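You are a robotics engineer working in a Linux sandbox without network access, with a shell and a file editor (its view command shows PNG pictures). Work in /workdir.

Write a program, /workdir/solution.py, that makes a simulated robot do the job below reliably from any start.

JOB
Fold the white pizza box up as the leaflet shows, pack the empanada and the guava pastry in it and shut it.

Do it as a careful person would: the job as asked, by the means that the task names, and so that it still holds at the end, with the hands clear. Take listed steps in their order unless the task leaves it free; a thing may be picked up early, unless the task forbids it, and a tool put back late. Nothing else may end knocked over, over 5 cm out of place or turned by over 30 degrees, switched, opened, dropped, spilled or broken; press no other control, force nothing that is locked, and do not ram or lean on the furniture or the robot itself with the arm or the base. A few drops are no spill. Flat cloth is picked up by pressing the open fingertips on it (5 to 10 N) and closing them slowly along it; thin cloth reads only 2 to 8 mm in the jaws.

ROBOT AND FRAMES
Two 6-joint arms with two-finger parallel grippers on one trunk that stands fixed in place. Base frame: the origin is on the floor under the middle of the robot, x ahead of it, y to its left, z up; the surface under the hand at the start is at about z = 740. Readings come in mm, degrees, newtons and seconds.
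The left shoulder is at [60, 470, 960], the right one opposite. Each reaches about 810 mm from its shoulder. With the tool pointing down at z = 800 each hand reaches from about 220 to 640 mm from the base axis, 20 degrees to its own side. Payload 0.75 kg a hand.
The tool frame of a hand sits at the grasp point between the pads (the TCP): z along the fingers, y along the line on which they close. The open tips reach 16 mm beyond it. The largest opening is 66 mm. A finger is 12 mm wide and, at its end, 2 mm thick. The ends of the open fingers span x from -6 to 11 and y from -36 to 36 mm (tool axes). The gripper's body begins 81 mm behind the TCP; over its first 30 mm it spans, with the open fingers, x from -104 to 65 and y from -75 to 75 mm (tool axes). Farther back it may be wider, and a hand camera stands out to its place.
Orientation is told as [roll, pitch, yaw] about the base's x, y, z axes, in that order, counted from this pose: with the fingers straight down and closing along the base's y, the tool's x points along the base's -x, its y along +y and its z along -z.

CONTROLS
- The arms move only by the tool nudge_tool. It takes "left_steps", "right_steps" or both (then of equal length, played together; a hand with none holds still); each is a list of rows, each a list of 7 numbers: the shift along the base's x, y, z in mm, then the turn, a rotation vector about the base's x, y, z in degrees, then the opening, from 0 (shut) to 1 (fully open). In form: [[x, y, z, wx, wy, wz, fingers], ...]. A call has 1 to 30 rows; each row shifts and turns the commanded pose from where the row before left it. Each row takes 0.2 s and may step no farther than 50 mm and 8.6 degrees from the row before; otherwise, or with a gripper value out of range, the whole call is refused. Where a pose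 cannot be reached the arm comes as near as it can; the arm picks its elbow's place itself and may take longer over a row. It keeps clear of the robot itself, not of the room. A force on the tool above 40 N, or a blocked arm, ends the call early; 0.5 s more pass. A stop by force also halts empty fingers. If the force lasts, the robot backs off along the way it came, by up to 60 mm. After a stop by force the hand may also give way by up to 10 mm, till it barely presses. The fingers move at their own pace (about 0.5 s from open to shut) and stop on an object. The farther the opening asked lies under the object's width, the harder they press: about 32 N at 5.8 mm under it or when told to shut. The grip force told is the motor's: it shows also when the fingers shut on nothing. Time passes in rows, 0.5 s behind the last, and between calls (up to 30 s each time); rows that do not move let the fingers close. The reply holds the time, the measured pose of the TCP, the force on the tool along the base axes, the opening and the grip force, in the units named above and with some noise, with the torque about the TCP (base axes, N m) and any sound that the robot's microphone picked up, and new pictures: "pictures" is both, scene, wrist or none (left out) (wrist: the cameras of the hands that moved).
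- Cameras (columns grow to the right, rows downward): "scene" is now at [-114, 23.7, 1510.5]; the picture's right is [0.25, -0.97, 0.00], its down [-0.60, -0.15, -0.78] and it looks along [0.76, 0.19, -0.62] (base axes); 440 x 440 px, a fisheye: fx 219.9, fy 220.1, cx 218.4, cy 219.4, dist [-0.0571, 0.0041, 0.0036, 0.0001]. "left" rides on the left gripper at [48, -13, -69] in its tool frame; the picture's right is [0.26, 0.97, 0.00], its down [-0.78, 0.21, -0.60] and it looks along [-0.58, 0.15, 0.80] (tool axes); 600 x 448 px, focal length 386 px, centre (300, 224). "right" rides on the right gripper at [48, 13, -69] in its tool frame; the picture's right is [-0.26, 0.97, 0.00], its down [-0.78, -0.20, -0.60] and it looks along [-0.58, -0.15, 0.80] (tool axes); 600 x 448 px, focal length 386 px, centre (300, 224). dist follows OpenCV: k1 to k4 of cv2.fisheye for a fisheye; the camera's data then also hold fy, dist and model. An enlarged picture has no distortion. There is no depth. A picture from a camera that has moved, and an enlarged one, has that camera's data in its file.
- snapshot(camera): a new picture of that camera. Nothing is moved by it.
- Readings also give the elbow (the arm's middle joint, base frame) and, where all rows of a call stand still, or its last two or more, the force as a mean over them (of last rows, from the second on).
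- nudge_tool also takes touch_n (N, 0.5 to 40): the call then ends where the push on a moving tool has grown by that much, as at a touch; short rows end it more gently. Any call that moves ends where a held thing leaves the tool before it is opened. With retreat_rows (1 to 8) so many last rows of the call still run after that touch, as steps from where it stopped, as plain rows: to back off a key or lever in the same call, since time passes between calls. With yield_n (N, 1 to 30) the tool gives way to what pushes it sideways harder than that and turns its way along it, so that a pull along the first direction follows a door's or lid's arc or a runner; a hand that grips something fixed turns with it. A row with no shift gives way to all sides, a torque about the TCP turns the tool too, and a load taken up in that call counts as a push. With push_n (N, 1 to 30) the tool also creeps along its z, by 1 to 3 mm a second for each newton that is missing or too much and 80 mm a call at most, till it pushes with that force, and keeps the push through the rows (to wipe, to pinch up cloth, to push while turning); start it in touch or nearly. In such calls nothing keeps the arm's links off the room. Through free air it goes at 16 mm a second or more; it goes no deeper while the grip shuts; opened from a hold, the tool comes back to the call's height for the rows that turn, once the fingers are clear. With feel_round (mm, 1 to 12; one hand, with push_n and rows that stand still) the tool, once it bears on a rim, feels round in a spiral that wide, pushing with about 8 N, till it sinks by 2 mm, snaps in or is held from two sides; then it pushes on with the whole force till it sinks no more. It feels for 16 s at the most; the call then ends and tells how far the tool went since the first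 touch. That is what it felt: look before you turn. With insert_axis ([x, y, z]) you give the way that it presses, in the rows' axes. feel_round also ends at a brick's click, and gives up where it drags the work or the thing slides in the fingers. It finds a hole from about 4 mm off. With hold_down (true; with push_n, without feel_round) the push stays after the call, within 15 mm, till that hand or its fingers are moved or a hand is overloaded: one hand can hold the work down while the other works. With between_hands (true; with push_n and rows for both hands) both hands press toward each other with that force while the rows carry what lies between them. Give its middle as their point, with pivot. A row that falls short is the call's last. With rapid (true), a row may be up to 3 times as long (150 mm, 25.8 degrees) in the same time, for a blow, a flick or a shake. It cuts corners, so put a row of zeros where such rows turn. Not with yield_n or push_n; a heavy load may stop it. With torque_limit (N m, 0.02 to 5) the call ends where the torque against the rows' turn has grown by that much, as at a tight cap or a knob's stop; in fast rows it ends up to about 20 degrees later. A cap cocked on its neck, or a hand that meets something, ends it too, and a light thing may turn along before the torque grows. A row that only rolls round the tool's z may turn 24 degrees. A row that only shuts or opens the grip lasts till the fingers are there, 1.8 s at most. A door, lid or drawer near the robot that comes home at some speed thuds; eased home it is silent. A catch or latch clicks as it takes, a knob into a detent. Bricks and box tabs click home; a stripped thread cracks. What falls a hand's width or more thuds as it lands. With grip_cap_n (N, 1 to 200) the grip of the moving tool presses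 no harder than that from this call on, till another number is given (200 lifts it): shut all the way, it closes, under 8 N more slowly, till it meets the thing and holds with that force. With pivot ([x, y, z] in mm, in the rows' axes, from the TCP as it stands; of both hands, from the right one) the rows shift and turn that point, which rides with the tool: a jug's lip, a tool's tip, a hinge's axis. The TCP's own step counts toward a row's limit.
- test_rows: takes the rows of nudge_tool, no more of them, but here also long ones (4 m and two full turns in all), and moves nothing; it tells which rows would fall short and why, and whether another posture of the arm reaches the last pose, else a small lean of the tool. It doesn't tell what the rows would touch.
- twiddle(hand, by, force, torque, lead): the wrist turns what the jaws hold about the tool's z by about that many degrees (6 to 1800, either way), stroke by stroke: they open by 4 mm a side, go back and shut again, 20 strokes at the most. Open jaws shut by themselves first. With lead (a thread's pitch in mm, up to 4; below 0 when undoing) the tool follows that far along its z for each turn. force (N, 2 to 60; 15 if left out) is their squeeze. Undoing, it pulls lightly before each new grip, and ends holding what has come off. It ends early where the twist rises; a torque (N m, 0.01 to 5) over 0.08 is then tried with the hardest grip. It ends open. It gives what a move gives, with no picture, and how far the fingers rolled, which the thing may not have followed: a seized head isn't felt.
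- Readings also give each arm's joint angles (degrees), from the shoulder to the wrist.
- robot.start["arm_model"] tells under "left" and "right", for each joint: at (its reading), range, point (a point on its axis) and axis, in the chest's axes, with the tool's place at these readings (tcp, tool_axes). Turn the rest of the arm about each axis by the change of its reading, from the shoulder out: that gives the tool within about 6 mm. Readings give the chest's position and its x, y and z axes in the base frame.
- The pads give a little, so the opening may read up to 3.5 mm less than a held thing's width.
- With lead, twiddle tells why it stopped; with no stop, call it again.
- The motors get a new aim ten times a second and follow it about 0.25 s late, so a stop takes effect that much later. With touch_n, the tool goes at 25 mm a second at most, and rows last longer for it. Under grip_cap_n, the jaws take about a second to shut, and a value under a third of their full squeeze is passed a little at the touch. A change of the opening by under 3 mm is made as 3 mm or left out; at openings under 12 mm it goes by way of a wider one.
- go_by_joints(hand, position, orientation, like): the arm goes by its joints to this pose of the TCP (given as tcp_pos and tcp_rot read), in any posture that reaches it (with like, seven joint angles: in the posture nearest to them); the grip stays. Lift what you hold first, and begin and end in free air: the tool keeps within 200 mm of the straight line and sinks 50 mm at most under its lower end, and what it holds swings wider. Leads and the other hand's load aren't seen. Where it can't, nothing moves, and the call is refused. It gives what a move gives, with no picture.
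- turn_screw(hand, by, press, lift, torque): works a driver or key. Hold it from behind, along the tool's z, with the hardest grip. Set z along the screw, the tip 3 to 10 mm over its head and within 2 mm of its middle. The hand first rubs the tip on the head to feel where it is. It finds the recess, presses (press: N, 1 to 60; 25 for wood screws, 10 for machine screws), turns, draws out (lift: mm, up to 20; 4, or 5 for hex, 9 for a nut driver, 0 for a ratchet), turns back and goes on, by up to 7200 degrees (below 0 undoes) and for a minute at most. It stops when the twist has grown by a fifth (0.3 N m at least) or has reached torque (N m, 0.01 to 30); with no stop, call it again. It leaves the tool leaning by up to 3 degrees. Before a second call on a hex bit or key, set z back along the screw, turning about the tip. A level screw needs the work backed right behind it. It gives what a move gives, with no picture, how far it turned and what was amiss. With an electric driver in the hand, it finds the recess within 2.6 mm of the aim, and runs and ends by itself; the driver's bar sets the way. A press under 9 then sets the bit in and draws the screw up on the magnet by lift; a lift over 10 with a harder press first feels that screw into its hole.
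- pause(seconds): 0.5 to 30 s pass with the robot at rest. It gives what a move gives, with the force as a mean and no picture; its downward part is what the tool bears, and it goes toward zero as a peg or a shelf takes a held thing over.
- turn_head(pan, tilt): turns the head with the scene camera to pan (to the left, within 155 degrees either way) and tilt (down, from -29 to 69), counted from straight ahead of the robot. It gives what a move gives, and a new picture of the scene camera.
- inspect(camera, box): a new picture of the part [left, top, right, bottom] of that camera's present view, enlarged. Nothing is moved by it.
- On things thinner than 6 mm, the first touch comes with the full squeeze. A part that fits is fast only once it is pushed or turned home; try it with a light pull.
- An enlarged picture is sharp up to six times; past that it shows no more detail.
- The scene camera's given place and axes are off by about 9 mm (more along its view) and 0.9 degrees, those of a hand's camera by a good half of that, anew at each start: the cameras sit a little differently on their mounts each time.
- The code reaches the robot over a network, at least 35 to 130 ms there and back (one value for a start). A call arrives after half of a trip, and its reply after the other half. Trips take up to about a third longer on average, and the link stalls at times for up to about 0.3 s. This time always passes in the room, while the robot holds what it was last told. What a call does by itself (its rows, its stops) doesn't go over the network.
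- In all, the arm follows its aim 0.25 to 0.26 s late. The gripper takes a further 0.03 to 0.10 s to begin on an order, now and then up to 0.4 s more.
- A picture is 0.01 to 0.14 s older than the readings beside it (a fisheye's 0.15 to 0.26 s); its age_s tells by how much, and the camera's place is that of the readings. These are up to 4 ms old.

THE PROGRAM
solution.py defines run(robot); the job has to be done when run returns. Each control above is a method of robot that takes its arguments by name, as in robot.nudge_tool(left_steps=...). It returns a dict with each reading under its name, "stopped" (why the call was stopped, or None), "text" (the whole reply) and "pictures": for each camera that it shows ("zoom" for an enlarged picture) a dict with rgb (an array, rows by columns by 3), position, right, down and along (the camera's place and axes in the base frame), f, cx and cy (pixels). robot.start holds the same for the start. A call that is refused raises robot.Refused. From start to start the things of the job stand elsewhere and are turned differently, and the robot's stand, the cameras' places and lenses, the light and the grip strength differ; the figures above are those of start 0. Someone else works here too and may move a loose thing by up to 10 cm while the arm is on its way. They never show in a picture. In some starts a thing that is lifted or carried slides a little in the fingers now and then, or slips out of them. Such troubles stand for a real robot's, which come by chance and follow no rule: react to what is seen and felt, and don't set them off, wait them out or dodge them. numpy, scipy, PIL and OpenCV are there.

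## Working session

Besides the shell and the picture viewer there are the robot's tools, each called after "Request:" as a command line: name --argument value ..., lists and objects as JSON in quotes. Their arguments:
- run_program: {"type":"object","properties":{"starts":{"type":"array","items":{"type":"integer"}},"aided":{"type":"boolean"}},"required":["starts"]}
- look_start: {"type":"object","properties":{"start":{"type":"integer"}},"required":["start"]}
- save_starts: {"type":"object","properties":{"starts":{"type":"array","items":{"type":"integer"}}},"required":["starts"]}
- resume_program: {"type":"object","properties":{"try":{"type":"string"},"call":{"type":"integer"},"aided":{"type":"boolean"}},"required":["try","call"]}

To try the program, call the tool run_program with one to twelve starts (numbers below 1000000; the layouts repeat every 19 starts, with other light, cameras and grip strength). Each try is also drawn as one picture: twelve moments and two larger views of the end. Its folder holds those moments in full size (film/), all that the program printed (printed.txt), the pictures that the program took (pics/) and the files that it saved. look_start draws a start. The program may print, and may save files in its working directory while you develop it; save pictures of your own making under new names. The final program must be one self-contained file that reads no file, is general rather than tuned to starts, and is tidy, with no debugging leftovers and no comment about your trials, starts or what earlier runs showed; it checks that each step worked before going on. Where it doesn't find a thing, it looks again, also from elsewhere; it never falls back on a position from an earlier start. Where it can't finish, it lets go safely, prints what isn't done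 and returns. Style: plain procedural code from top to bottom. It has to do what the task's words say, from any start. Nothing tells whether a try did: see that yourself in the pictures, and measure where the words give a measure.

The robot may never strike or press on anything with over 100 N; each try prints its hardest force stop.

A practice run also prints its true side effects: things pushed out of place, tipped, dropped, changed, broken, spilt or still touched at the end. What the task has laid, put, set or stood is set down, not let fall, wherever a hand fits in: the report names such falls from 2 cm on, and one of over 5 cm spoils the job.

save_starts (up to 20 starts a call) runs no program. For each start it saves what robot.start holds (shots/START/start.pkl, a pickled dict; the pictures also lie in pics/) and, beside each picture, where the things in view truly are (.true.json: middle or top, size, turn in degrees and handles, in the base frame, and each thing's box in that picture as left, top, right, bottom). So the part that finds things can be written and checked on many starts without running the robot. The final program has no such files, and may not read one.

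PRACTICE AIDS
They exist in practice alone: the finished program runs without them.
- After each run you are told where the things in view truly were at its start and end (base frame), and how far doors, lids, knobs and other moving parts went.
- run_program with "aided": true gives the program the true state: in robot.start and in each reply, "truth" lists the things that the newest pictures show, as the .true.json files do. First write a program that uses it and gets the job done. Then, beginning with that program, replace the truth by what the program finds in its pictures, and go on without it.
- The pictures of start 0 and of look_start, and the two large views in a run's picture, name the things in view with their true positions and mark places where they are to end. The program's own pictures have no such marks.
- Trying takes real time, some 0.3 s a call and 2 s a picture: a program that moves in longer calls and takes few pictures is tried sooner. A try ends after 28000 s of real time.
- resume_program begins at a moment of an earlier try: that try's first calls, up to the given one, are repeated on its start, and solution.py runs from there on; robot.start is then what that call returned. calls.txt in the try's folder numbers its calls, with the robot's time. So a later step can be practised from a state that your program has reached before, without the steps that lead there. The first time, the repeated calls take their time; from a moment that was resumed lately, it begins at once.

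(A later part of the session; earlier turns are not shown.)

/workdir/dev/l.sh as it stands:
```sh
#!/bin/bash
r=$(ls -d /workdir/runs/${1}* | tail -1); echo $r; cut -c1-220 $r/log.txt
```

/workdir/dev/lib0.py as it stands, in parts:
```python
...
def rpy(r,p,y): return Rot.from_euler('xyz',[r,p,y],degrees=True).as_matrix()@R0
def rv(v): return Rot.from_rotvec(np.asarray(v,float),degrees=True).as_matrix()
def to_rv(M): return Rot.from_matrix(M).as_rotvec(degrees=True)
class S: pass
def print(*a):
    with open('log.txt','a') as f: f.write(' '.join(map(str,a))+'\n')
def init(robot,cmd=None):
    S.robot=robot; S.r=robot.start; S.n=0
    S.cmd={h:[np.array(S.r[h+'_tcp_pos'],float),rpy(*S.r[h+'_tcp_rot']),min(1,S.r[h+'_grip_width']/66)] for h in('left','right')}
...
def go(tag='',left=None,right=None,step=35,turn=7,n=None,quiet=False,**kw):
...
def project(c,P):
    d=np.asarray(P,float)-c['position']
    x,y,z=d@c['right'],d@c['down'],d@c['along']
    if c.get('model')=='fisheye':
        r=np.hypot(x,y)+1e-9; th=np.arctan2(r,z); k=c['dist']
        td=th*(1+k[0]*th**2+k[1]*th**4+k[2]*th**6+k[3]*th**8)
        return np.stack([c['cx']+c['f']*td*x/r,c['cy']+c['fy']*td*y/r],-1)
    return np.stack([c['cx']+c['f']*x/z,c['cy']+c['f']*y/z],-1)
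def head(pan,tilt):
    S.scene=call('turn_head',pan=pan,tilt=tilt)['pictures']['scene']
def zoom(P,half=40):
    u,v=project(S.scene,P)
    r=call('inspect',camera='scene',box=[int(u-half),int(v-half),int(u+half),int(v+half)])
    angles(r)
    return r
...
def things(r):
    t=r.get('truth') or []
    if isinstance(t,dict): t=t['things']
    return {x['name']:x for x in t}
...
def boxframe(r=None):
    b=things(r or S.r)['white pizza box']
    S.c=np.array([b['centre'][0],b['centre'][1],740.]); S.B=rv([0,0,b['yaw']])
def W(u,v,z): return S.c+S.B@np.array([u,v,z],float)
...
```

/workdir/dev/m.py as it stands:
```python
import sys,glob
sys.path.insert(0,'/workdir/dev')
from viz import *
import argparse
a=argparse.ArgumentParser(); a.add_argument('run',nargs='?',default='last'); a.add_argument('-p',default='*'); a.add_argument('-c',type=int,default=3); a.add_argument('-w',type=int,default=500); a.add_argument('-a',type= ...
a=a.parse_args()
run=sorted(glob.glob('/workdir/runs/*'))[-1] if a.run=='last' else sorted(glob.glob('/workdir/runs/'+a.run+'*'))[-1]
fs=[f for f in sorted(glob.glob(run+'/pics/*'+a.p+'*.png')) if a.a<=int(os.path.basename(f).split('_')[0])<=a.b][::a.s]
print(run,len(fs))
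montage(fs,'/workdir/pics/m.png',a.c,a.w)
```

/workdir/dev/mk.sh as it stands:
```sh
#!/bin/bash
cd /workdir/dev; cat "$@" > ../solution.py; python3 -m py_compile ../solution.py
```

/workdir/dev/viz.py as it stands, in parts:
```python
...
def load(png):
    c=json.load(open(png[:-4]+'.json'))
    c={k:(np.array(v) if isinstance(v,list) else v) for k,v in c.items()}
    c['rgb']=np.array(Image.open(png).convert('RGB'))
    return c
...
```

Request:
run_program --starts '[8]' --aided true

```text
start 8: the program ran to its end; ended at 22 s after 18 calls; force stops 0; side effects: takeout is still touched; picture: runs/005_start8/film.png
truly, at the start (base frame, mm): white pizza box middle [331.0, 32.0, 741.0], turned -17.0 degrees; empanada middle [445.0, -243.0, 755.0], turned 108.0 degrees; white pizza box inside top [332.0, 33.0, 743.0], turned -17.0 degrees; guava pastry middle [348.0, -264.0, 755.0], turned 98.0 degrees; white pizza box right side middle [432.0, 1.0, 741.0], turned to 0.0 degrees (shut 90.0, open 0.0); white pizza box front wall middle [299.0, -74.0, 741.0], turned to -0.0 degrees (shut 90.0, open 0.0); white pizza box right front ear middle [400.0, -107.0, 741.0], turned to -0.0 degrees (shut 90.0, open 0.0); white pizza box wall top middle [291.0, -101.0, 741.0], turned to -0.0 degrees (shut 90.0, open 0.0); white pizza box back wall middle [363.0, 138.0, 741.0], turned to -0.0 degrees (shut 90.0, open 0.0); white pizza box left side middle [230.0, 62.0, 741.0], turned to 0.0 degrees (shut 90.0, open 0.0); white pizza box inner wall middle [283.0, -126.0, 741.0], turned to 0.0 degrees (shut 90.0, open 0.0); white pizza box right back ear middle [464.0, 106.0, 741.0], turned to 0.0 degrees (shut 90.0, open 0.0); white pizza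 box left back ear middle [262.0, 168.0, 741.0], turned to 0.0 degrees (shut 90.0, open 0.0); small baking sheet middle [396.0, -253.0, 744.0], turned 102.0 degrees; white pizza box lid middle [394.0, 239.0, 741.0], turned to 0.0 degrees (shut 90.0, open 0.0); white pizza box right lid wing middle [487.0, 214.0, 741.0], turned to 0.0 degrees (shut 90.0, open 0.0)
truly, at the end (base frame, mm): white pizza box middle [325.0, 24.0, 741.0], turned -22.0 degrees; empanada middle [445.0, -243.0, 755.0], turned 108.0 degrees; white pizza box inside top [326.0, 26.0, 743.0], turned -22.0 degrees; guava pastry middle [348.0, -264.0, 755.0], turned 98.0 degrees; white pizza box back wall middle [366.0, 127.0, 742.0], turned to 0.2 degrees (shut 90.0, open 0.0); white pizza box right side middle [423.0, -15.0, 742.0], turned to 0.0 degrees (shut 90.0, open 0.0); white pizza box right front ear middle [382.0, -119.0, 742.0], turned to -0.0 degrees (shut 90.0, open 0.0); white pizza box left back ear middle [268.0, 166.0, 742.0], turned to 0.1 degrees (shut 90.0, open 0.0); white pizza box front wall middle [284.0, -79.0, 742.0], turned to 0.1 degrees (shut 90.0, open 0.0); white pizza box left side middle [227.0, 63.0, 742.0], turned to 0.1 degrees (shut 90.0, open 0.0); white pizza box wall top middle [274.0, -104.0, 742.0], turned to -0.0 degrees (shut 90.0, open 0.0); white pizza box right back ear middle [464.0, 88.0, 742.0], turned to 0.2 degrees (shut 90.0, open 0.0); white pizza box inner wall middle [264.0, -129.0, 742.0], turned to -0.0 degrees (shut 90.0, open 0.0); white pizza box lid middle [405.0, 225.0, 742.0], turned to -0.3 degrees (shut 90.0, open 0.0); white pizza box left lid wing middle [317.0, 263.0, 742.0], turned to 0.0 degrees (shut 90.0, open 0.0); white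 pizza box right lid wing middle [495.0, 193.0, 742.0], turned to -0.0 degrees (shut 90.0, open 0.0)
truly, parts that move: white pizza box right side turns from 90 (shut) to 0 (open) degrees: 0 at the start, 0 to 5.7 on the way, 0 at the end; white pizza box front wall turns from 90 (shut) to 0 (open) degrees: -0 at the start, -0 to 0.1 on the way, 0.1 at the end; white pizza box right front ear turns from 90 (shut) to 0 (open) degrees: -0 at the start, -0 to -0 on the way, -0 at the end; white pizza box wall top turns from 90 (shut) to 0 (open) degrees: -0 at the start, -0 to -0 on the way, -0 at the end; white pizza box back wall turns from 90 (shut) to 0 (open) degrees: -0 at the start, -0 to 0.2 on the way, 0.2 at the end; white pizza box left side turns from 90 (shut) to 0 (open) degrees: 0 at the start, 0 to 0.1 on the way, 0.1 at the end; white pizza box inner wall turns from 90 (shut) to 0 (open) degrees: 0 at the start, 0 to 0 on the way, -0 at the end; white pizza box right back ear turns from 90 (shut) to 0 (open) degrees: 0 at the start, 0 to 0.2 on the way, 0.2 at the end
```

```bash
cd /workdir; dev/l.sh; python3 dev/m.py -c 4 -w 400 -a 4
```

```text
/workdir/runs/005_start8
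2 pre l p [332.  102.1 825.3] err [-2.1 -0.  11.4] rerr [-0.9 -0.2  0.2] F [ 2.5 -2.1  2.6] w 0.0 gf 25.7 stop: None
2 pre r p [422.6 -62.  827.2] err [-4.3 -5.4  2.2] rerr [-0.   0.9 -0.5] F [-11.2  -9.9   1.3] w 66.0 gf 0.0 stop: None
3 down l p [331.5 103.4 780.9] err [-2.6  1.3 12. ] rerr [-1.2 -0.2  0.3] F [ 1.4 -0.7  4.1] w 0.0 gf 25.8 stop: None
3 down r p [423.8 -60.  781.5] err [-3.1 -3.4  1.5] rerr [ 0.3  0.9 -0.2] F [-3.9 -3.2  3.4] w 66.0 gf 0.1 stop: None
4 z6 l p [330.1 104.7 758. ] err [-4.   2.6 12.1] rerr [-1.   0.   0.3] F [-0.4  0.3  4.4] w 0.0 gf 25.7 stop: None
4 z6 r p [423.  -60.2 771.4] err [-3.9 -3.6  0.4] rerr [ 0.2  1.  -0.2] F [-8.6 -6.3  3.8] w 66.0 gf 0.1 stop: None
5 z0 l p [330.2 104.1 756. ] err [-3.9  2.  16.1] rerr [-1.5  0.   0.4] F [-4.9  7.2 13.2] w 0.0 gf 25.5 stop: None
5 z0 r p [423.6 -60.1 771. ] err [-3.3 -3.5  6. ] rerr [ 0.4  1.1 -0.4] F [-11.9 -12.1  11.5] w 65.3 gf 0.1 stop: None
6 z-6 l p [331.4 102.  755.6] err [-2.7 -0.1 21.7] rerr [-2.  -0.1  0.5] F [-8.3 11.4 22.7] w 0.0 gf 25.6 stop: None
6 z-6 r p [424.5 -59.8 770.8] err [-2.4 -3.2 11.8] rerr [ 0.6  1.1 -0.7] F [-14.8 -15.6  18.6] w 64.8 gf 0.1 stop: None
    7 box ([333.0, 29.0, 741.0], -17.0, 0) BW=0 FW=0 IW=-0 LBE=0 LW=0 LS=0 LID=-0 RBE=0 RFE=-0 RW=-0 RS=0 WT=-0
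8 z r p [424.7 -59.5 770.9] err [-2.2 -2.9  5.9] rerr [ 0.7  1.1 -0.7] F [-9.2 -8.8 11.4] w 64.9 gf 0.0 stop: None
9 u132 r p [423.8 -59.2 770.2] err [ 9.3 -6.4  5.2] rerr [ 1.  -0.1 -1.1] F [12.   2.3  9.8] w 65.8 gf 0.0 stop: None
    9 box ([333.0, 28.0, 741.0], -17.0, 0) BW=0 FW=0 IW=-0 LBE=0 LW=0 LS=0 LID=-0 RBE=0 RFE=-0 RW=-0 RS=0 WT=-0
10 u122 r p [420.8 -58.8 770.1] err [15.9 -9.   5.1] rerr [ 1.3 -1.  -1.5] F [17.3  2.9  7.6] w 66.0 gf 0.2 stop: None
    10 box ([334.0, 28.0, 741.0], -17.0, 0) BW=0 FW=0 IW=-0 LBE=0 LW=0 LS=0 LID=-0 RBE=0 RFE=-0 RW=-0 RS=0 WT=-0
11 u116 r p [417.  -57.9 770.1] err [17.8 -9.8  5.1] rerr [ 1.2 -1.  -1.6] F [18.6  3.7  6.3] w 66.0 gf 0.1 stop: None
    11 box ([334.0, 28.0, 741.0], -17.0, 0) BW=0 FW=0 IW=-0 LBE=0 LW=0 LS=0 LID=-0 RBE=0 RFE=-0 RW=-0 RS=0 WT=-0
12 u110 r p [415.6 -58.3 770. ] err [ 22.2 -12.    5. ] rerr [ 1.2 -1.5 -1.8] F [22.5  3.9  3.8] w 66.0 gf 0.3 stop: None
    12 box ([333.0, 27.0, 741.0], -17.0, 0) BW=0 FW=0 IW=-0 LBE=0 LW=0 LS=0 LID=-0 RBE=0 RFE=-0 RW=-0 RS=0 WT=-0
13 a10 r p [413.  -60.3 769.9] err [ 19.6 -14.   -5.1] rerr [ 0.5 -0.7 -2. ] F [19.6  3.  -0.9] w 66.0 gf 0.2 stop: None
    13 box ([332.0, 27.0, 741.0], -18.0, 0) BW=0 FW=0 IW=-0 LBE=0 LW=0 LS=0 LID=-0 RBE=0 RFE=-0 RW=-0 RS=0 WT=-0
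14 a20 r p [407.9 -63.7 770.6] err [ 14.5 -17.4 -14.4] rerr [-0.5  0.5 -2. ] F [18.4  2.2 -5.6] w 66.0 gf 0.6 stop: None
    14 box ([329.0, 25.0, 741.0], -19.0, 0) BW=0 FW=0 IW=-0 LBE=0 LW=0 LS=0 LID=-0 RBE=0 RFE=-0 RW=-0 RS=0 WT=-0
15 a30 r p [403.6 -66.3 775.5] err [ 14.  -21.1 -19.5] rerr [-1.1  1.1 -2.1] F [18.7  0.9 -8.6] w 66.0 gf 0.4 stop: None
    15 box ([327.0, 25.0, 741.0], -21.0, 0) BW=0 FW=0 IW=-0 LBE=0 LW=0 LS=0 LID=-0 RBE=0 RFE=-0 RW=-0 RS=6 WT=-0
16 a40 r p [379.9 -49.7 787.4] err [ -4.   -6.3 -17.6] rerr [-0.7  1.9 -0. ] F [10.3  8.6 -6. ] w 66.0 gf 0.1 stop: None
    16 box ([325.0, 24.0, 741.0], -22.0, 0) BW=0 FW=0 IW=-0 LBE=0 LW=0 LS=0 LID=-0 RBE=0 RFE=-0 RW=-0 RS=0 WT=-0
17 a50 r p [371.4 -46.8 798.6] err [ -2.9  -6.3 -16.4] rerr [-0.7  2.  -0.2] F [ 9.4  8.5 -5.7] w 66.0 gf 0.1 stop: None
    17 box ([325.0, 24.0, 741.0], -22.0, 0) BW=0 FW=0 IW=-0 LBE=0 LW=0 LS=0 LID=-0 RBE=0 RFE=-0 RW=-0 RS=0 WT=-0
    18 box ([325.0, 24.0, 741.0], -22.0, 0) BW=0 FW=0 IW=-0 LBE=0 LW=0 LS=0 LID=-0 RBE=0 RFE=-0 RW=-0 RS=0 WT=-0
/workdir/runs/005_start8 11
```

View /workdir/pics/m.png

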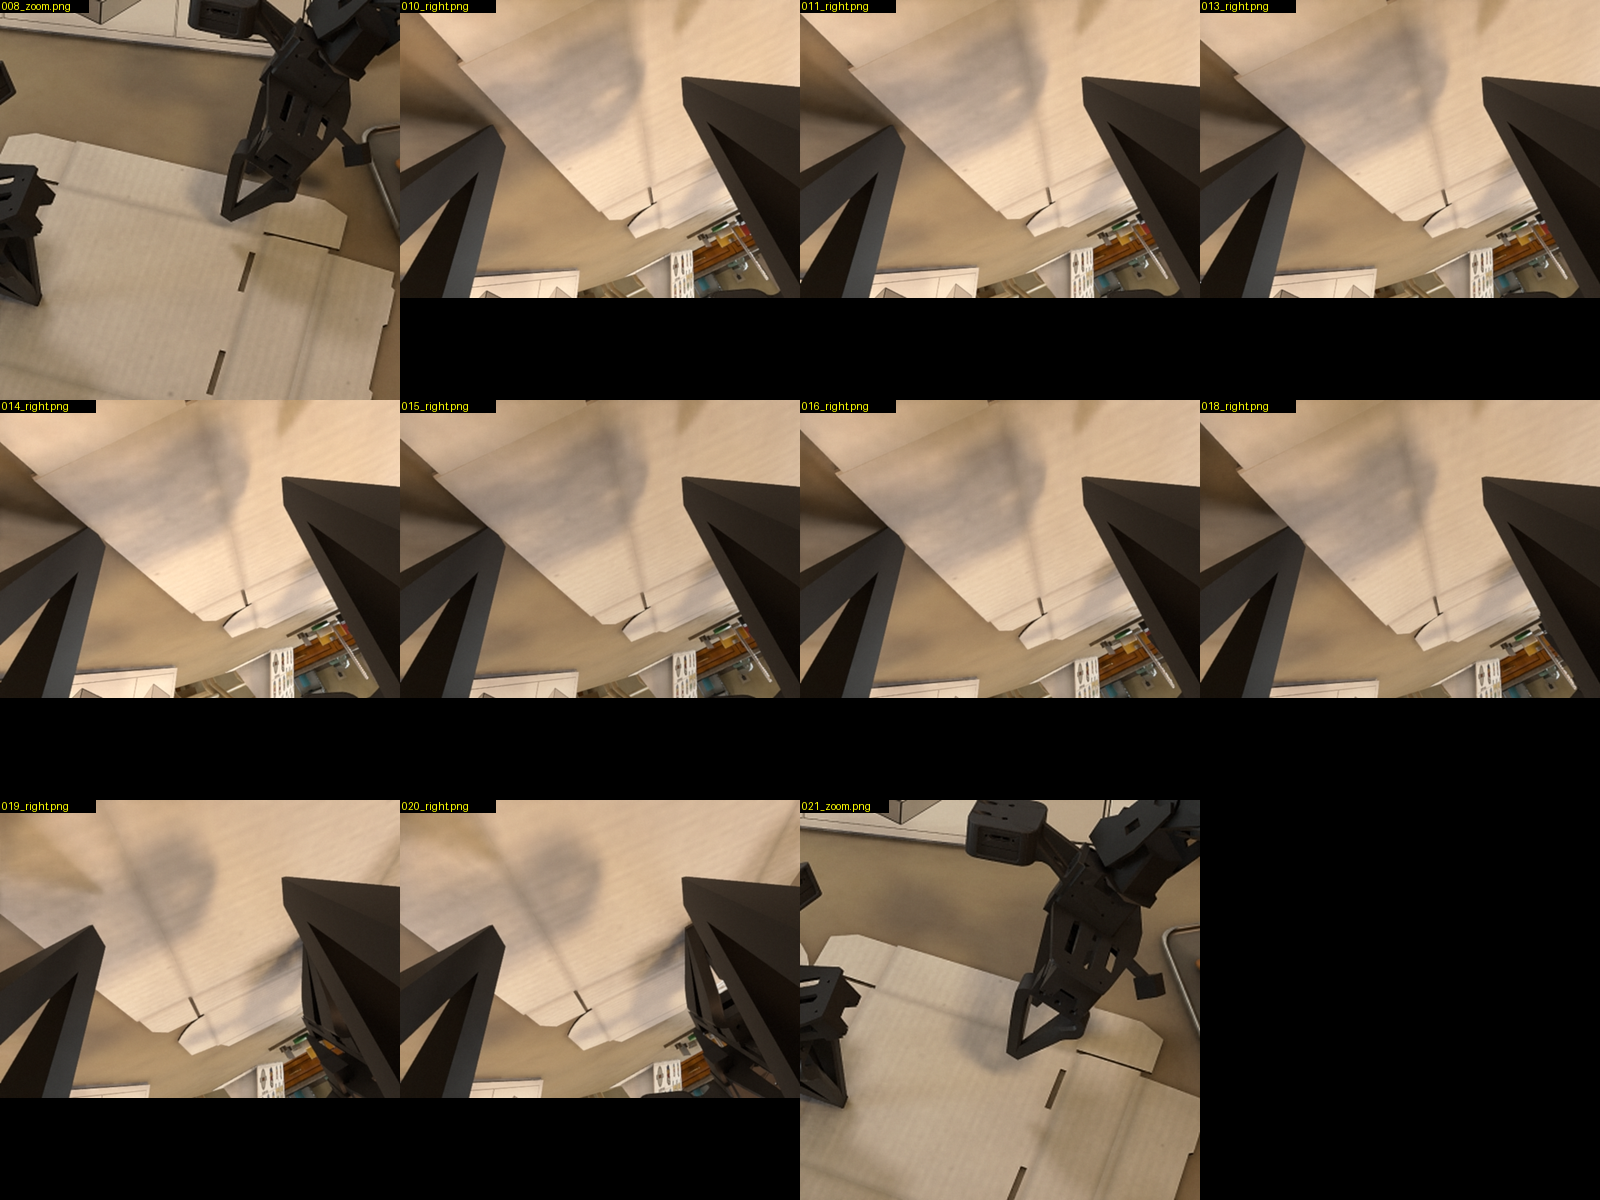

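```bash
cd /workdir; cat > dev/kin.py <<'E'
SGN={'left':-1.,'right':1.}
QLO=np.array([-175,-104,2,-175,-105,-175.]); QHI=np.array([175,70,178,175,126,175.])
def rz(a):
    c,s=np.cos(np.radians(a)),np.sin(np.radians(a)); return np.array([[c,-s,0],[s,c,0],[0,0,1]])
def ry(a):
    c,s=np.cos(np.radians(a)),np.sin(np.radians(a)); return np.array([[c,0,s],[0,1,0],[-s,0,c]])
def chain(h,q):
    s=SGN[h]; p0=np.array([60,-470*s,960.])
    A=rz(s*q[0]); B=A@ry(q[1]); p1=p0+B@[60,0,300]
    C=B@ry(q[2]); p2=p1+300*C[:,2]
    D=C@rz(s*q[3]); R=D@ry(q[4])@rz(s*q[5])
    return [p0,p0,p1,p2,p2,p2],[s*A[:,2],A[:,1],A[:,1],s*C[:,2],D[:,1],s*R[:,2]],p2+199.8*R[:,2],R
def fk(h,q): return chain(h,q)[2:]
def jac(h,q):
    P,A,p,R=chain(h,q)
    return np.array([np.r_[np.cross(a,p-o),a] for o,a in zip(P,A)]).T
def ik(h,p,R,near=None):
    s=SGN[h]; w=p-199.8*R[:,2]-[60,-470*s,960]
    r=np.hypot(w[0],w[1]); d=np.linalg.norm(w); L=np.hypot(60,300)
    if d>605.5: return None
    q1=np.degrees(np.arctan2(w[1],w[0]))
    a=np.degrees(np.arctan2(r,w[2])-np.arccos((L*L+d*d-9e4)/(2*L*d)))
    q2=a-11.3099; q3=180-np.degrees(np.arccos((L*L+9e4-d*d)/(600*L)))+11.3099
    M=(rz(q1)@ry(q2+q3)).T@R
    q5=np.degrees(np.arccos(np.clip(M[2,2],-1,1))); q4=np.degrees(np.arctan2(M[1,2],M[0,2])); q6=np.degrees(np.arctan2(M[2,1],-M[2,0]))
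    return np.array([s*q1,q2,q3,s*q4,q5,s*q6])
def joints(r,h): return np.array(r[h+'_joint angles'])[[0,1,3,4,5,6]]
E
cat > dev/e3.py <<'E'
def run(robot):
    init(robot); boxframe()
    rng=np.random.default_rng(1)
    D=[]; P=[]
    def rec(r):
        D.append({h:dict(cmd=ik(h,*S.cmd[h][:2]),q=joints(r,h),F=r[h+'_wrist_force'],T=r[h+'_ft_torque'],p=r[h+'_tcp_pos'],rot=r[h+'_tcp_rot']) for h in SGN}|dict(t=r['t'],text=r['text'],pics=r.get('pictures')))
    go('',left=([300,480,1000],rpy(0,0,0),1),right=([300,-420,1000],rpy(0,0,0),1))
    head(5,55)
    for v in (-120,60,240):
        P.append(zoom(W(0,v,0),42)['pictures']['zoom'])
    P.append(zoom(W(0,70,0),80)['pictures']['zoom'])
    for h in SGN:
        s=SGN[h]; o='left' if h=='right' else 'right'
        go('',**{o:([300,450*s,1000],rpy(0,0,0),1)})
        k=0
        while k<28:
            R=rv([s*rng.uniform(-5,45),rng.uniform(-25,20),0])@rpy(0,0,s*rng.uniform(0,110))
            cam=np.array([-.58,-.15*s,.8]); a=R@cam
            if a[2]>-0.45: continue
            p=W(rng.uniform(-50,50),rng.uniform(-120,100) if s>0 else rng.uniform(0,250),0)-a*rng.uniform(130,260)
            q=ik(h,p,R)
            if q is None or q[2]<28 or q[4]>120 or abs(q[5])>165 or q[4]<15 or p[2]<830 or p[0]<250 or p[0]>480: continue
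            k+=1
            rec(go('',pictures='wrist',**{h:(p,R,1)}))
            q=ik(h,*S.cmd[h][:2])
            for j in range(3):
                q=q+rng.normal(size=6)*rng.choice([.4,1,2.5])*[1,.5,.7,1.5,1.5,1.5]
                rec(go('',n=int(rng.choice([1,2,4])),pictures='wrist' if j==2 else 'none',**{h:(*fk(h,q),1)}))
    pickle.dump((D,P,things(robot.start)),open('data.pkl','wb'))
E
dev/mk.sh lib0.py kin.py e3.py
```

```text
(no output)
```

Request:
run_program --starts '[12]' --aided true

```text
start 12: the program ran to its end; ended at 298 s after 232 calls; force stops 0; side effects: none; picture: runs/006_start12/film.png
truly, at the start (base frame, mm): white pizza box middle [401.0, 3.0, 741.0], turned -3.0 degrees; empanada middle [391.0, -322.0, 755.0], turned -77.0 degrees; white pizza box inside top [401.0, 4.0, 743.0], turned -3.0 degrees; guava pastry middle [490.0, -311.0, 755.0], turned -87.0 degrees; white pizza box left side middle [295.0, 9.0, 741.0], turned to 0.0 degrees (shut 90.0, open 0.0); white pizza box left front ear middle [289.0, -104.0, 741.0], turned to -0.0 degrees (shut 90.0, open 0.0); white pizza box left back ear middle [302.0, 119.0, 741.0], turned to 0.0 degrees (shut 90.0, open 0.0); white pizza box front wall middle [394.0, -108.0, 741.0], turned to -0.0 degrees (shut 90.0, open 0.0); small baking sheet middle [441.0, -317.0, 744.0], turned -83.0 degrees; white pizza box wall top middle [393.0, -135.0, 741.0], turned to -0.0 degrees (shut 90.0, open 0.0); white pizza box back wall middle [407.0, 113.0, 741.0], turned to -0.0 degrees (shut 90.0, open 0.0); white pizza box inner wall middle [391.0, -162.0, 741.0], turned to 0.0 degrees (shut 90.0, open 0.0); white pizza box right side middle [506.0, -4.0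, 741.0], turned to 0.0 degrees (shut 90.0, open 0.0); white pizza box right front ear middle [500.0, -116.0, 741.0], turned to -0.0 degrees (shut 90.0, open 0.0); white pizza box left lid wing middle [318.0, 227.0, 741.0], turned to 0.0 degrees (shut 90.0, open 0.0); white pizza box right back ear middle [513.0, 106.0, 741.0], turned to 0.0 degrees (shut 90.0, open 0.0)
truly, at the end (base frame, mm): white pizza box middle [401.0, 3.0, 741.0], turned -3.0 degrees; empanada middle [391.0, -322.0, 755.0], turned -77.0 degrees; white pizza box inside top [401.0, 4.0, 743.0], turned -3.0 degrees; guava pastry middle [490.0, -311.0, 755.0], turned -87.0 degrees; white pizza box left front ear middle [289.0, -104.0, 741.0], turned to -0.0 degrees (shut 90.0, open 0.0); white pizza box inner wall middle [391.0, -162.0, 741.0], turned to 0.0 degrees (shut 90.0, open 0.0); white pizza box wall top middle [393.0, -135.0, 741.0], turned to -0.0 degrees (shut 90.0, open 0.0); white pizza box front wall middle [394.0, -108.0, 741.0], turned to -0.0 degrees (shut 90.0, open 0.0); white pizza box left side middle [295.0, 9.0, 741.0], turned to 0.0 degrees (shut 90.0, open 0.0); small baking sheet middle [441.0, -317.0, 744.0], turned -83.0 degrees; white pizza box right front ear middle [500.0, -116.0, 741.0], turned to -0.0 degrees (shut 90.0, open 0.0); white pizza box lid flap middle [419.0, 319.0, 741.0], turned to 0.0 degrees (shut 90.0, open 0.0); white pizza box left back ear middle [302.0, 119.0, 741.0], turned to 0.0 degrees (shut 90.0, open 0.0); white pizza box right side middle [506.0, -4.0, 741.0], turned to 0.0 degrees (shut 90.0, open 0.0); carrier lid middle [305.0, 660.0, 748.0], turned -90.0 degrees; sauce lid middle [480.0, 602.0, 754.0], turned -90.0 degrees
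truly, parts that move: white pizza box left side turns from 90 (shut) to 0 (open) degrees: 0 at the start, 0 to 0 on the way, 0 at the end; white pizza box left front ear turns from 90 (shut) to 0 (open) degrees: -0 at the start, -0 to -0 on the way, -0 at the end; white pizza box left back ear turns from 90 (shut) to 0 (open) degrees: 0 at the start, 0 to 0 on the way, 0 at the end; white pizza box front wall turns from 90 (shut) to 0 (open) degrees: -0 at the start, -0 to -0 on the way, -0 at the end; white pizza box wall top turns from 90 (shut) to 0 (open) degrees: -0 at the start, -0 to -0 on the way, -0 at the end; white pizza box back wall turns from 90 (shut) to 0 (open) degrees: -0 at the start, -0 to -0 on the way, -0 at the end; white pizza box inner wall turns from 90 (shut) to 0 (open) degrees: 0 at the start, 0 to 0 on the way, 0 at the end; white pizza box right side turns from 90 (shut) to 0 (open) degrees: 0 at the start, 0 to 0 on the way, 0 at the end
```

```bash
cd /workdir; dev/l.sh | grep -v "stop: None" | head -20; ls runs/006*/ ; python3 dev/m.py -c 8 -w 240 -a 2 -s 2
```

```text
/workdir/runs/006_start12
    3 box ([401.0, 3.0, 741.0], -3.0, 0) IW=0 LFE=-0 LW=0 LID=0 FLAP=0 WT=-0
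    4 box ([401.0, 3.0, 741.0], -3.0, 0) IW=0 LFE=-0 LW=0 LID=0 FLAP=0 WT=-0
    5 box ([401.0, 3.0, 741.0], -3.0, 0) IW=0 LFE=-0 LW=0 LID=0 FLAP=0 WT=-0
    6 box ([401.0, 3.0, 741.0], -3.0, 0) IW=0 LFE=-0 LW=0 LID=0 FLAP=0 WT=-0
calls.txt
data.pkl
film
film.png
log.txt
pics
printed.txt
solution.py
/workdir/runs/006_start12 59
```

View /workdir/pics/m.png

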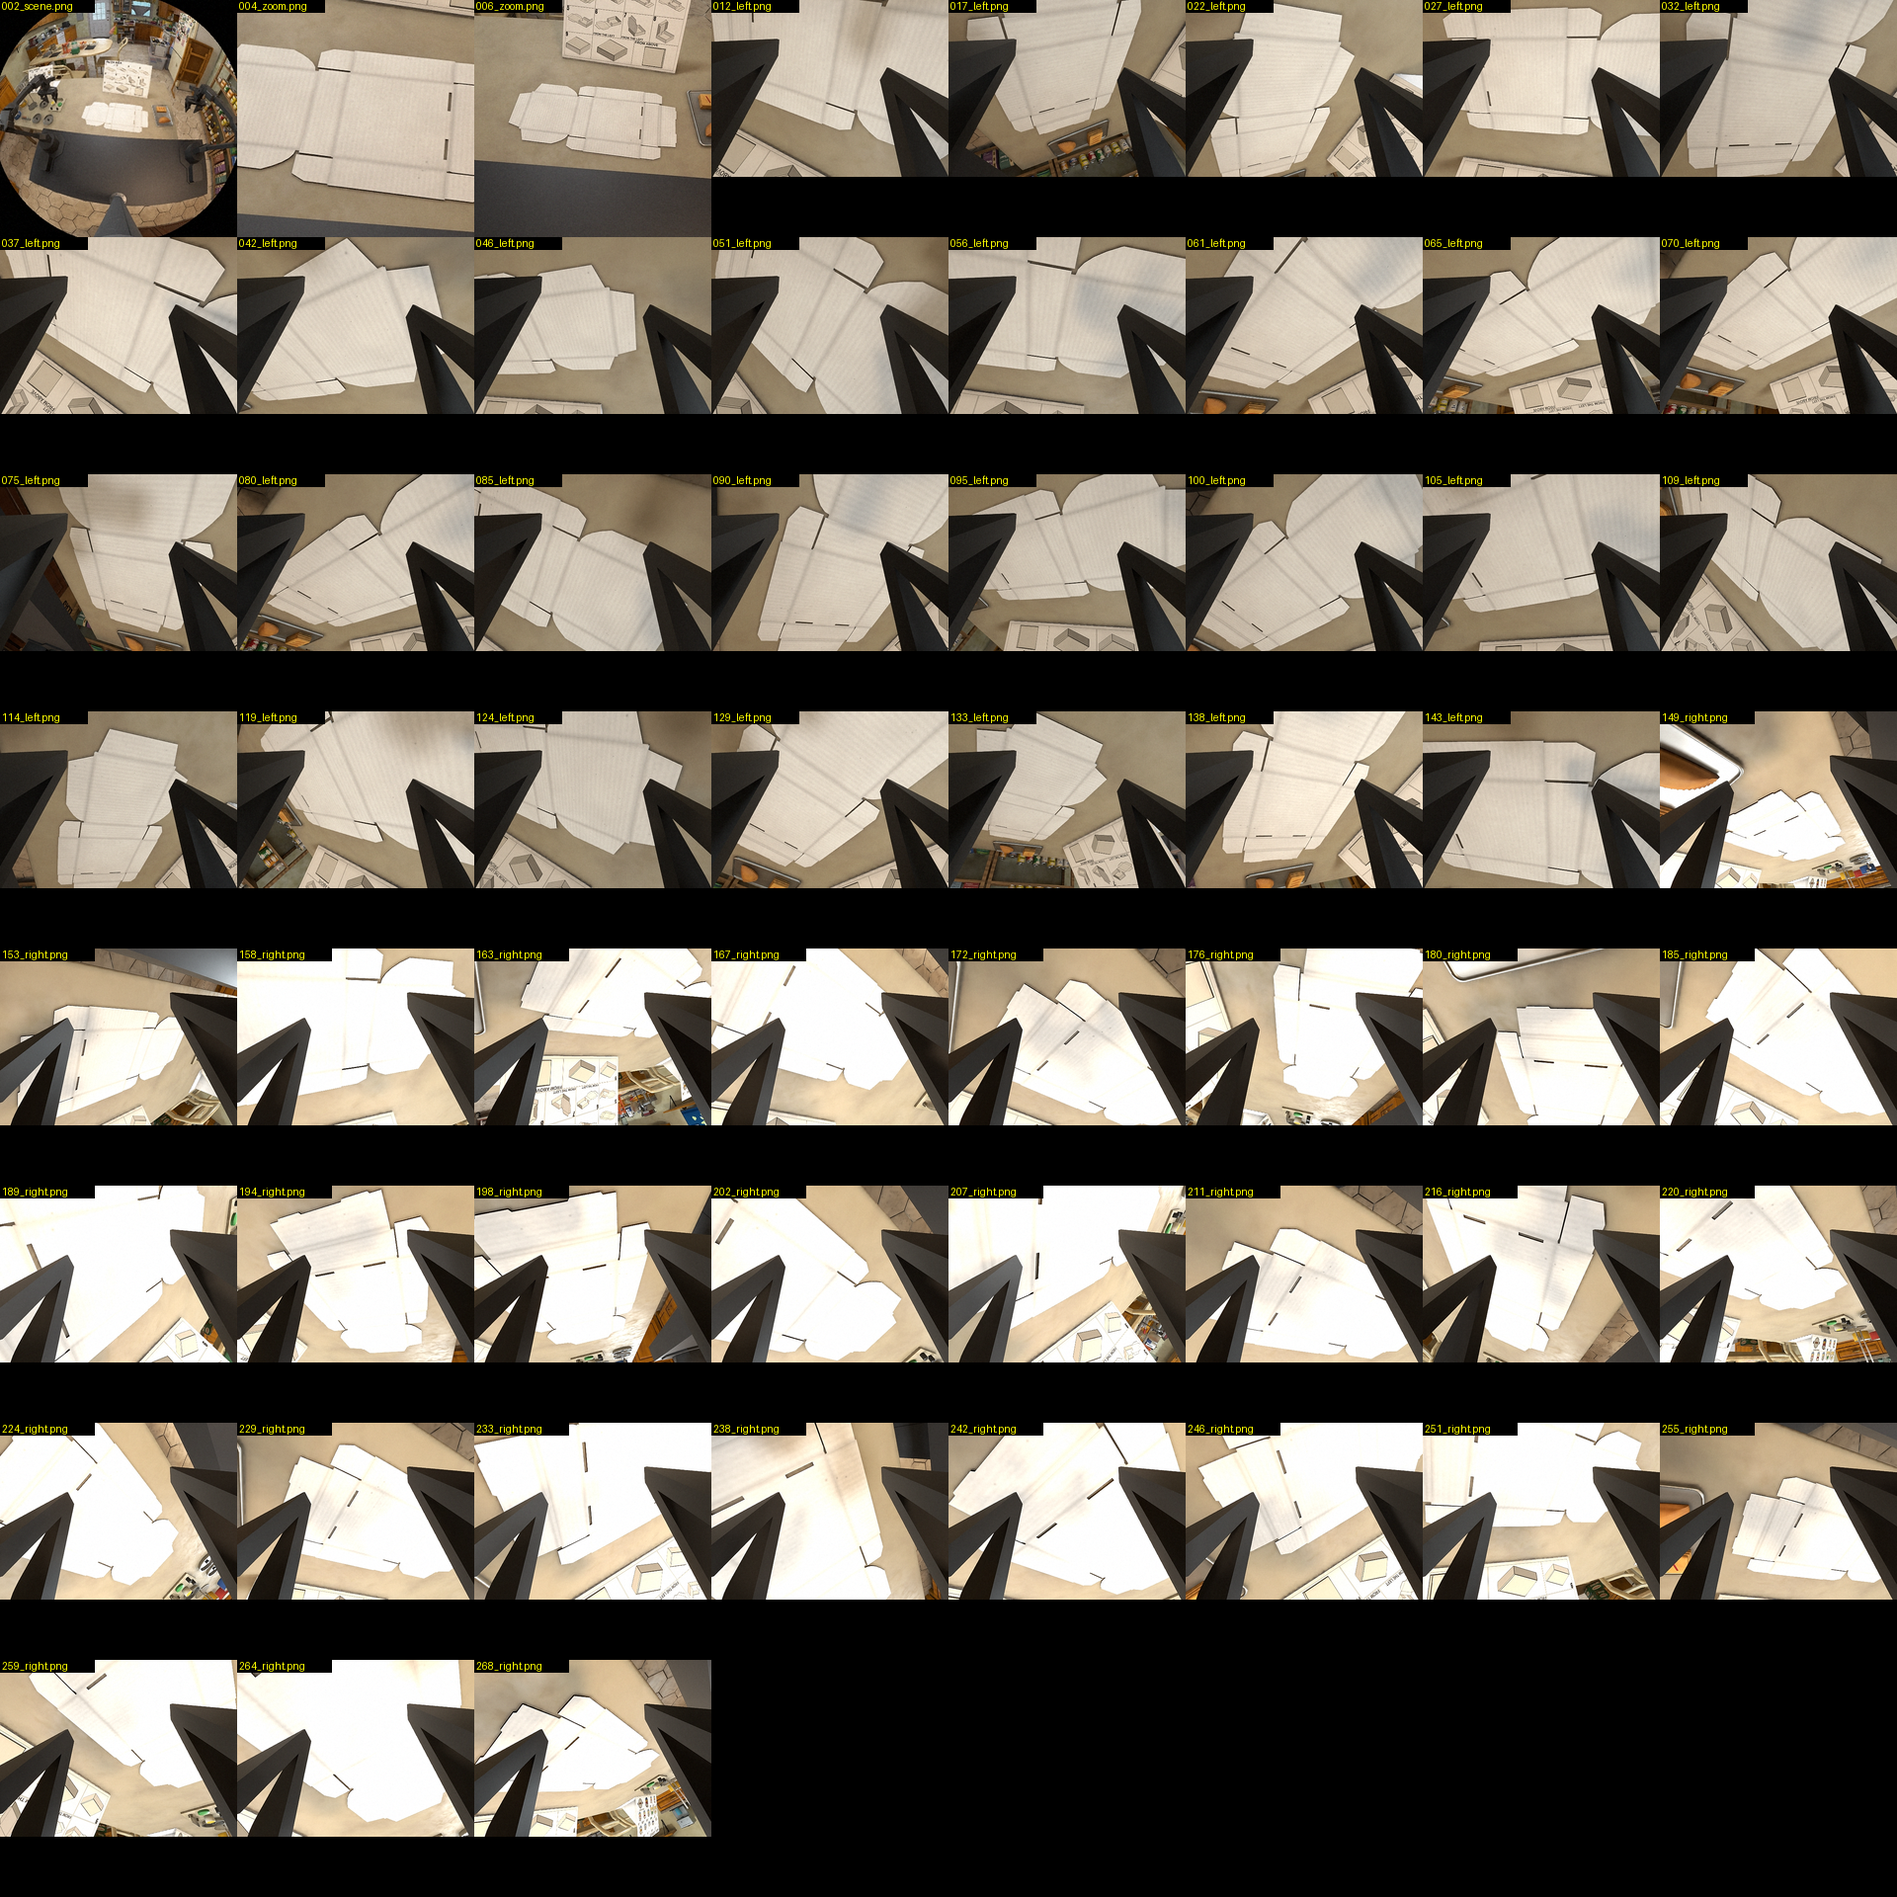

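```bash
cd /workdir; cat > dev/a1.py <<'E'
import sys; sys.path.insert(0,'/workdir/dev')
exec(open('/workdir/dev/lib0.py').read().replace('def print','def print_')); exec(open('/workdir/dev/kin.py').read())
from viz import *
D,P,T=pickle.load(open('runs/006_start12/data.pkl','rb'))
np.set_printoptions(precision=2,suppress=True,linewidth=200)
for h,rng in (('left',range(0,112)),('right',range(112,224))):
    fe=np.array([np.r_[fk(h,D[i][h]['q'])[0]-D[i][h]['p'],to_rv(fk(h,D[i][h]['q'])[1]@rpy(*D[i][h]['rot']).T)] for i in rng]); print('fk err',fe.mean(0),fe.std(0))
    E=np.array([D[i][h]['cmd']-D[i][h]['q'] for i in rng]); dq=np.array([D[i][h]['q']-D[i-1][h]['q'] for i in rng])
    tau=np.array([jac(h,D[i][h]['q']).T@np.r_[np.array(D[i][h]['F'])/1000,D[i][h]['T']] for i in rng])
    big=np.arange(112)%4==0
    for j in range(6):
        s=''
        for name,m in (('big+',big&(dq[:,j]>1)),('big-',big&(dq[:,j]<-1)),('sm+',~big&(dq[:,j]>.25)),('sm-',~big&(dq[:,j]<-.25)),('still',abs(dq[:,j])<=.25)):
            s+=f' {name} {E[m,j].mean():.2f}±{E[m,j].std():.2f}({m.sum()})' if m.sum() else ''
        k=np.polyfit(E[:,j],tau[:,j],1)
        print(h,j,s,'k',k, np.std(tau[:,j]-np.polyval(k,E[:,j])).round(2))
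# outline
c0=np.array([401,3,742.7]);B=rv([0,0,-3.2])
s=.5
U,V=np.meshgrid(np.arange(150,-150,-s),np.arange(360,-210,-s),indexing='ij')
X=c0+np.stack([U,V,0*U],-1)@B.T
out=np.zeros(U.shape+(3,),np.uint8)
for c in (P[3],P[0],P[2],P[1]):
    uv=project(c,X).astype(np.float32); m=(uv>1).all(-1)&(uv<438).all(-1)
    out[m]=cv2.remap(c['rgb'],uv[...,0],uv[...,1],cv2.INTER_CUBIC)[m]
out=cv2.resize(out,None,fx=1.5,fy=1.5,interpolation=cv2.INTER_CUBIC)
for u in range(-140,141,20): cv2.putText(out,str(u),(0,(150-u)*3+4),0,.4,(255,0,0)); 
for v in range(-200,351,20): cv2.putText(out,str(v),((360-v)*3-10,10),0,.4,(255,0,0))
for u in range(-140,141,20):
  for v in range(-200,351,20): cv2.circle(out,((360-v)*3,(150-u)*3),1,(255,0,0),-1)
Image.fromarray(out).save('pics/m.png')
E
python3 dev/a1.py
```

```text
fk err [ 0.28 -0.21 -0.17  0.02  0.02 -0.05] [0.24 0.27 0.25 0.05 0.05 0.05]
left 0  big+ 0.82±0.24(15) big- 0.31±0.18(12) sm+ 0.78±0.18(21) sm- 0.33±0.20(26) still 0.54±0.24(38) k [-0.74  0.51] 0.5
left 1  big+ 1.04±0.62(11) big- -0.43±0.64(13) sm+ 1.00±0.89(22) sm- -0.62±0.50(10) still 0.29±0.93(53) k [-0.32  0.48] 0.98
left 2  big+ 1.00±0.82(12) big- -0.12±0.96(16) sm+ 0.97±0.83(16) sm- 0.24±1.02(27) still 0.31±1.06(41) k [-1.    0.72] 2.01
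left 3  big+ -0.58±0.69(13) big- -2.34±0.80(13) sm+ -1.21±0.96(30) sm- -1.79±0.90(31) still -1.53±1.27(23) k [-0.05 -0.1 ] 0.27
left 4  big+ -1.49±0.95(15) big- -1.94±1.40(13) sm+ -1.33±1.00(28) sm- -2.27±1.36(32) still -1.63±1.22(24) k [0.3  0.63] 1.22
left 5  big+ 1.11±1.32(15) big- 1.20±1.55(13) sm+ 0.69±1.09(31) sm- 1.34±1.52(29) still 1.29±1.39(24) k [ 0. -0.] 0.04
fk err [ 0.26  0.24 -0.19 -0.03  0.01  0.05] [0.25 0.24 0.3  0.05 0.05 0.05]
right 0  big+ 0.38±0.22(15) big- 0.09±0.24(12) sm+ 0.34±0.20(31) sm- 0.08±0.22(29) still 0.11±0.18(24) k [-0.49  0.18] 0.54
right 1  big+ 0.42±0.40(14) big- -1.64±0.31(11) sm+ 0.08±0.36(24) sm- -1.27±0.33(14) still -0.75±0.67(47) k [-0.45  0.15] 1.12
right 2  big+ 0.36±0.27(14) big- -0.97±0.65(13) sm+ 0.18±0.35(28) sm- -0.72±0.49(28) still -0.47±0.34(28) k [-2.92 -0.55] 1.89
right 3  big+ -0.00±0.40(15) big- -0.74±0.68(13) sm+ -0.21±0.46(31) sm- -0.73±0.58(39) still -0.31±0.45(14) k [-0.04 -0.02] 0.29
right 4  big+ 0.48±0.58(13) big- -0.49±0.46(13) sm+ 0.42±0.47(36) sm- -0.24±0.50(27) still -0.12±0.59(21) k [0.24 0.19] 1.53
right 5  big+ 0.58±0.72(13) big- 0.24±0.65(15) sm+ 0.78±0.71(31) sm- 0.27±0.60(37) still 0.32±0.49(16) k [0.01 0.  ] 0.04
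```

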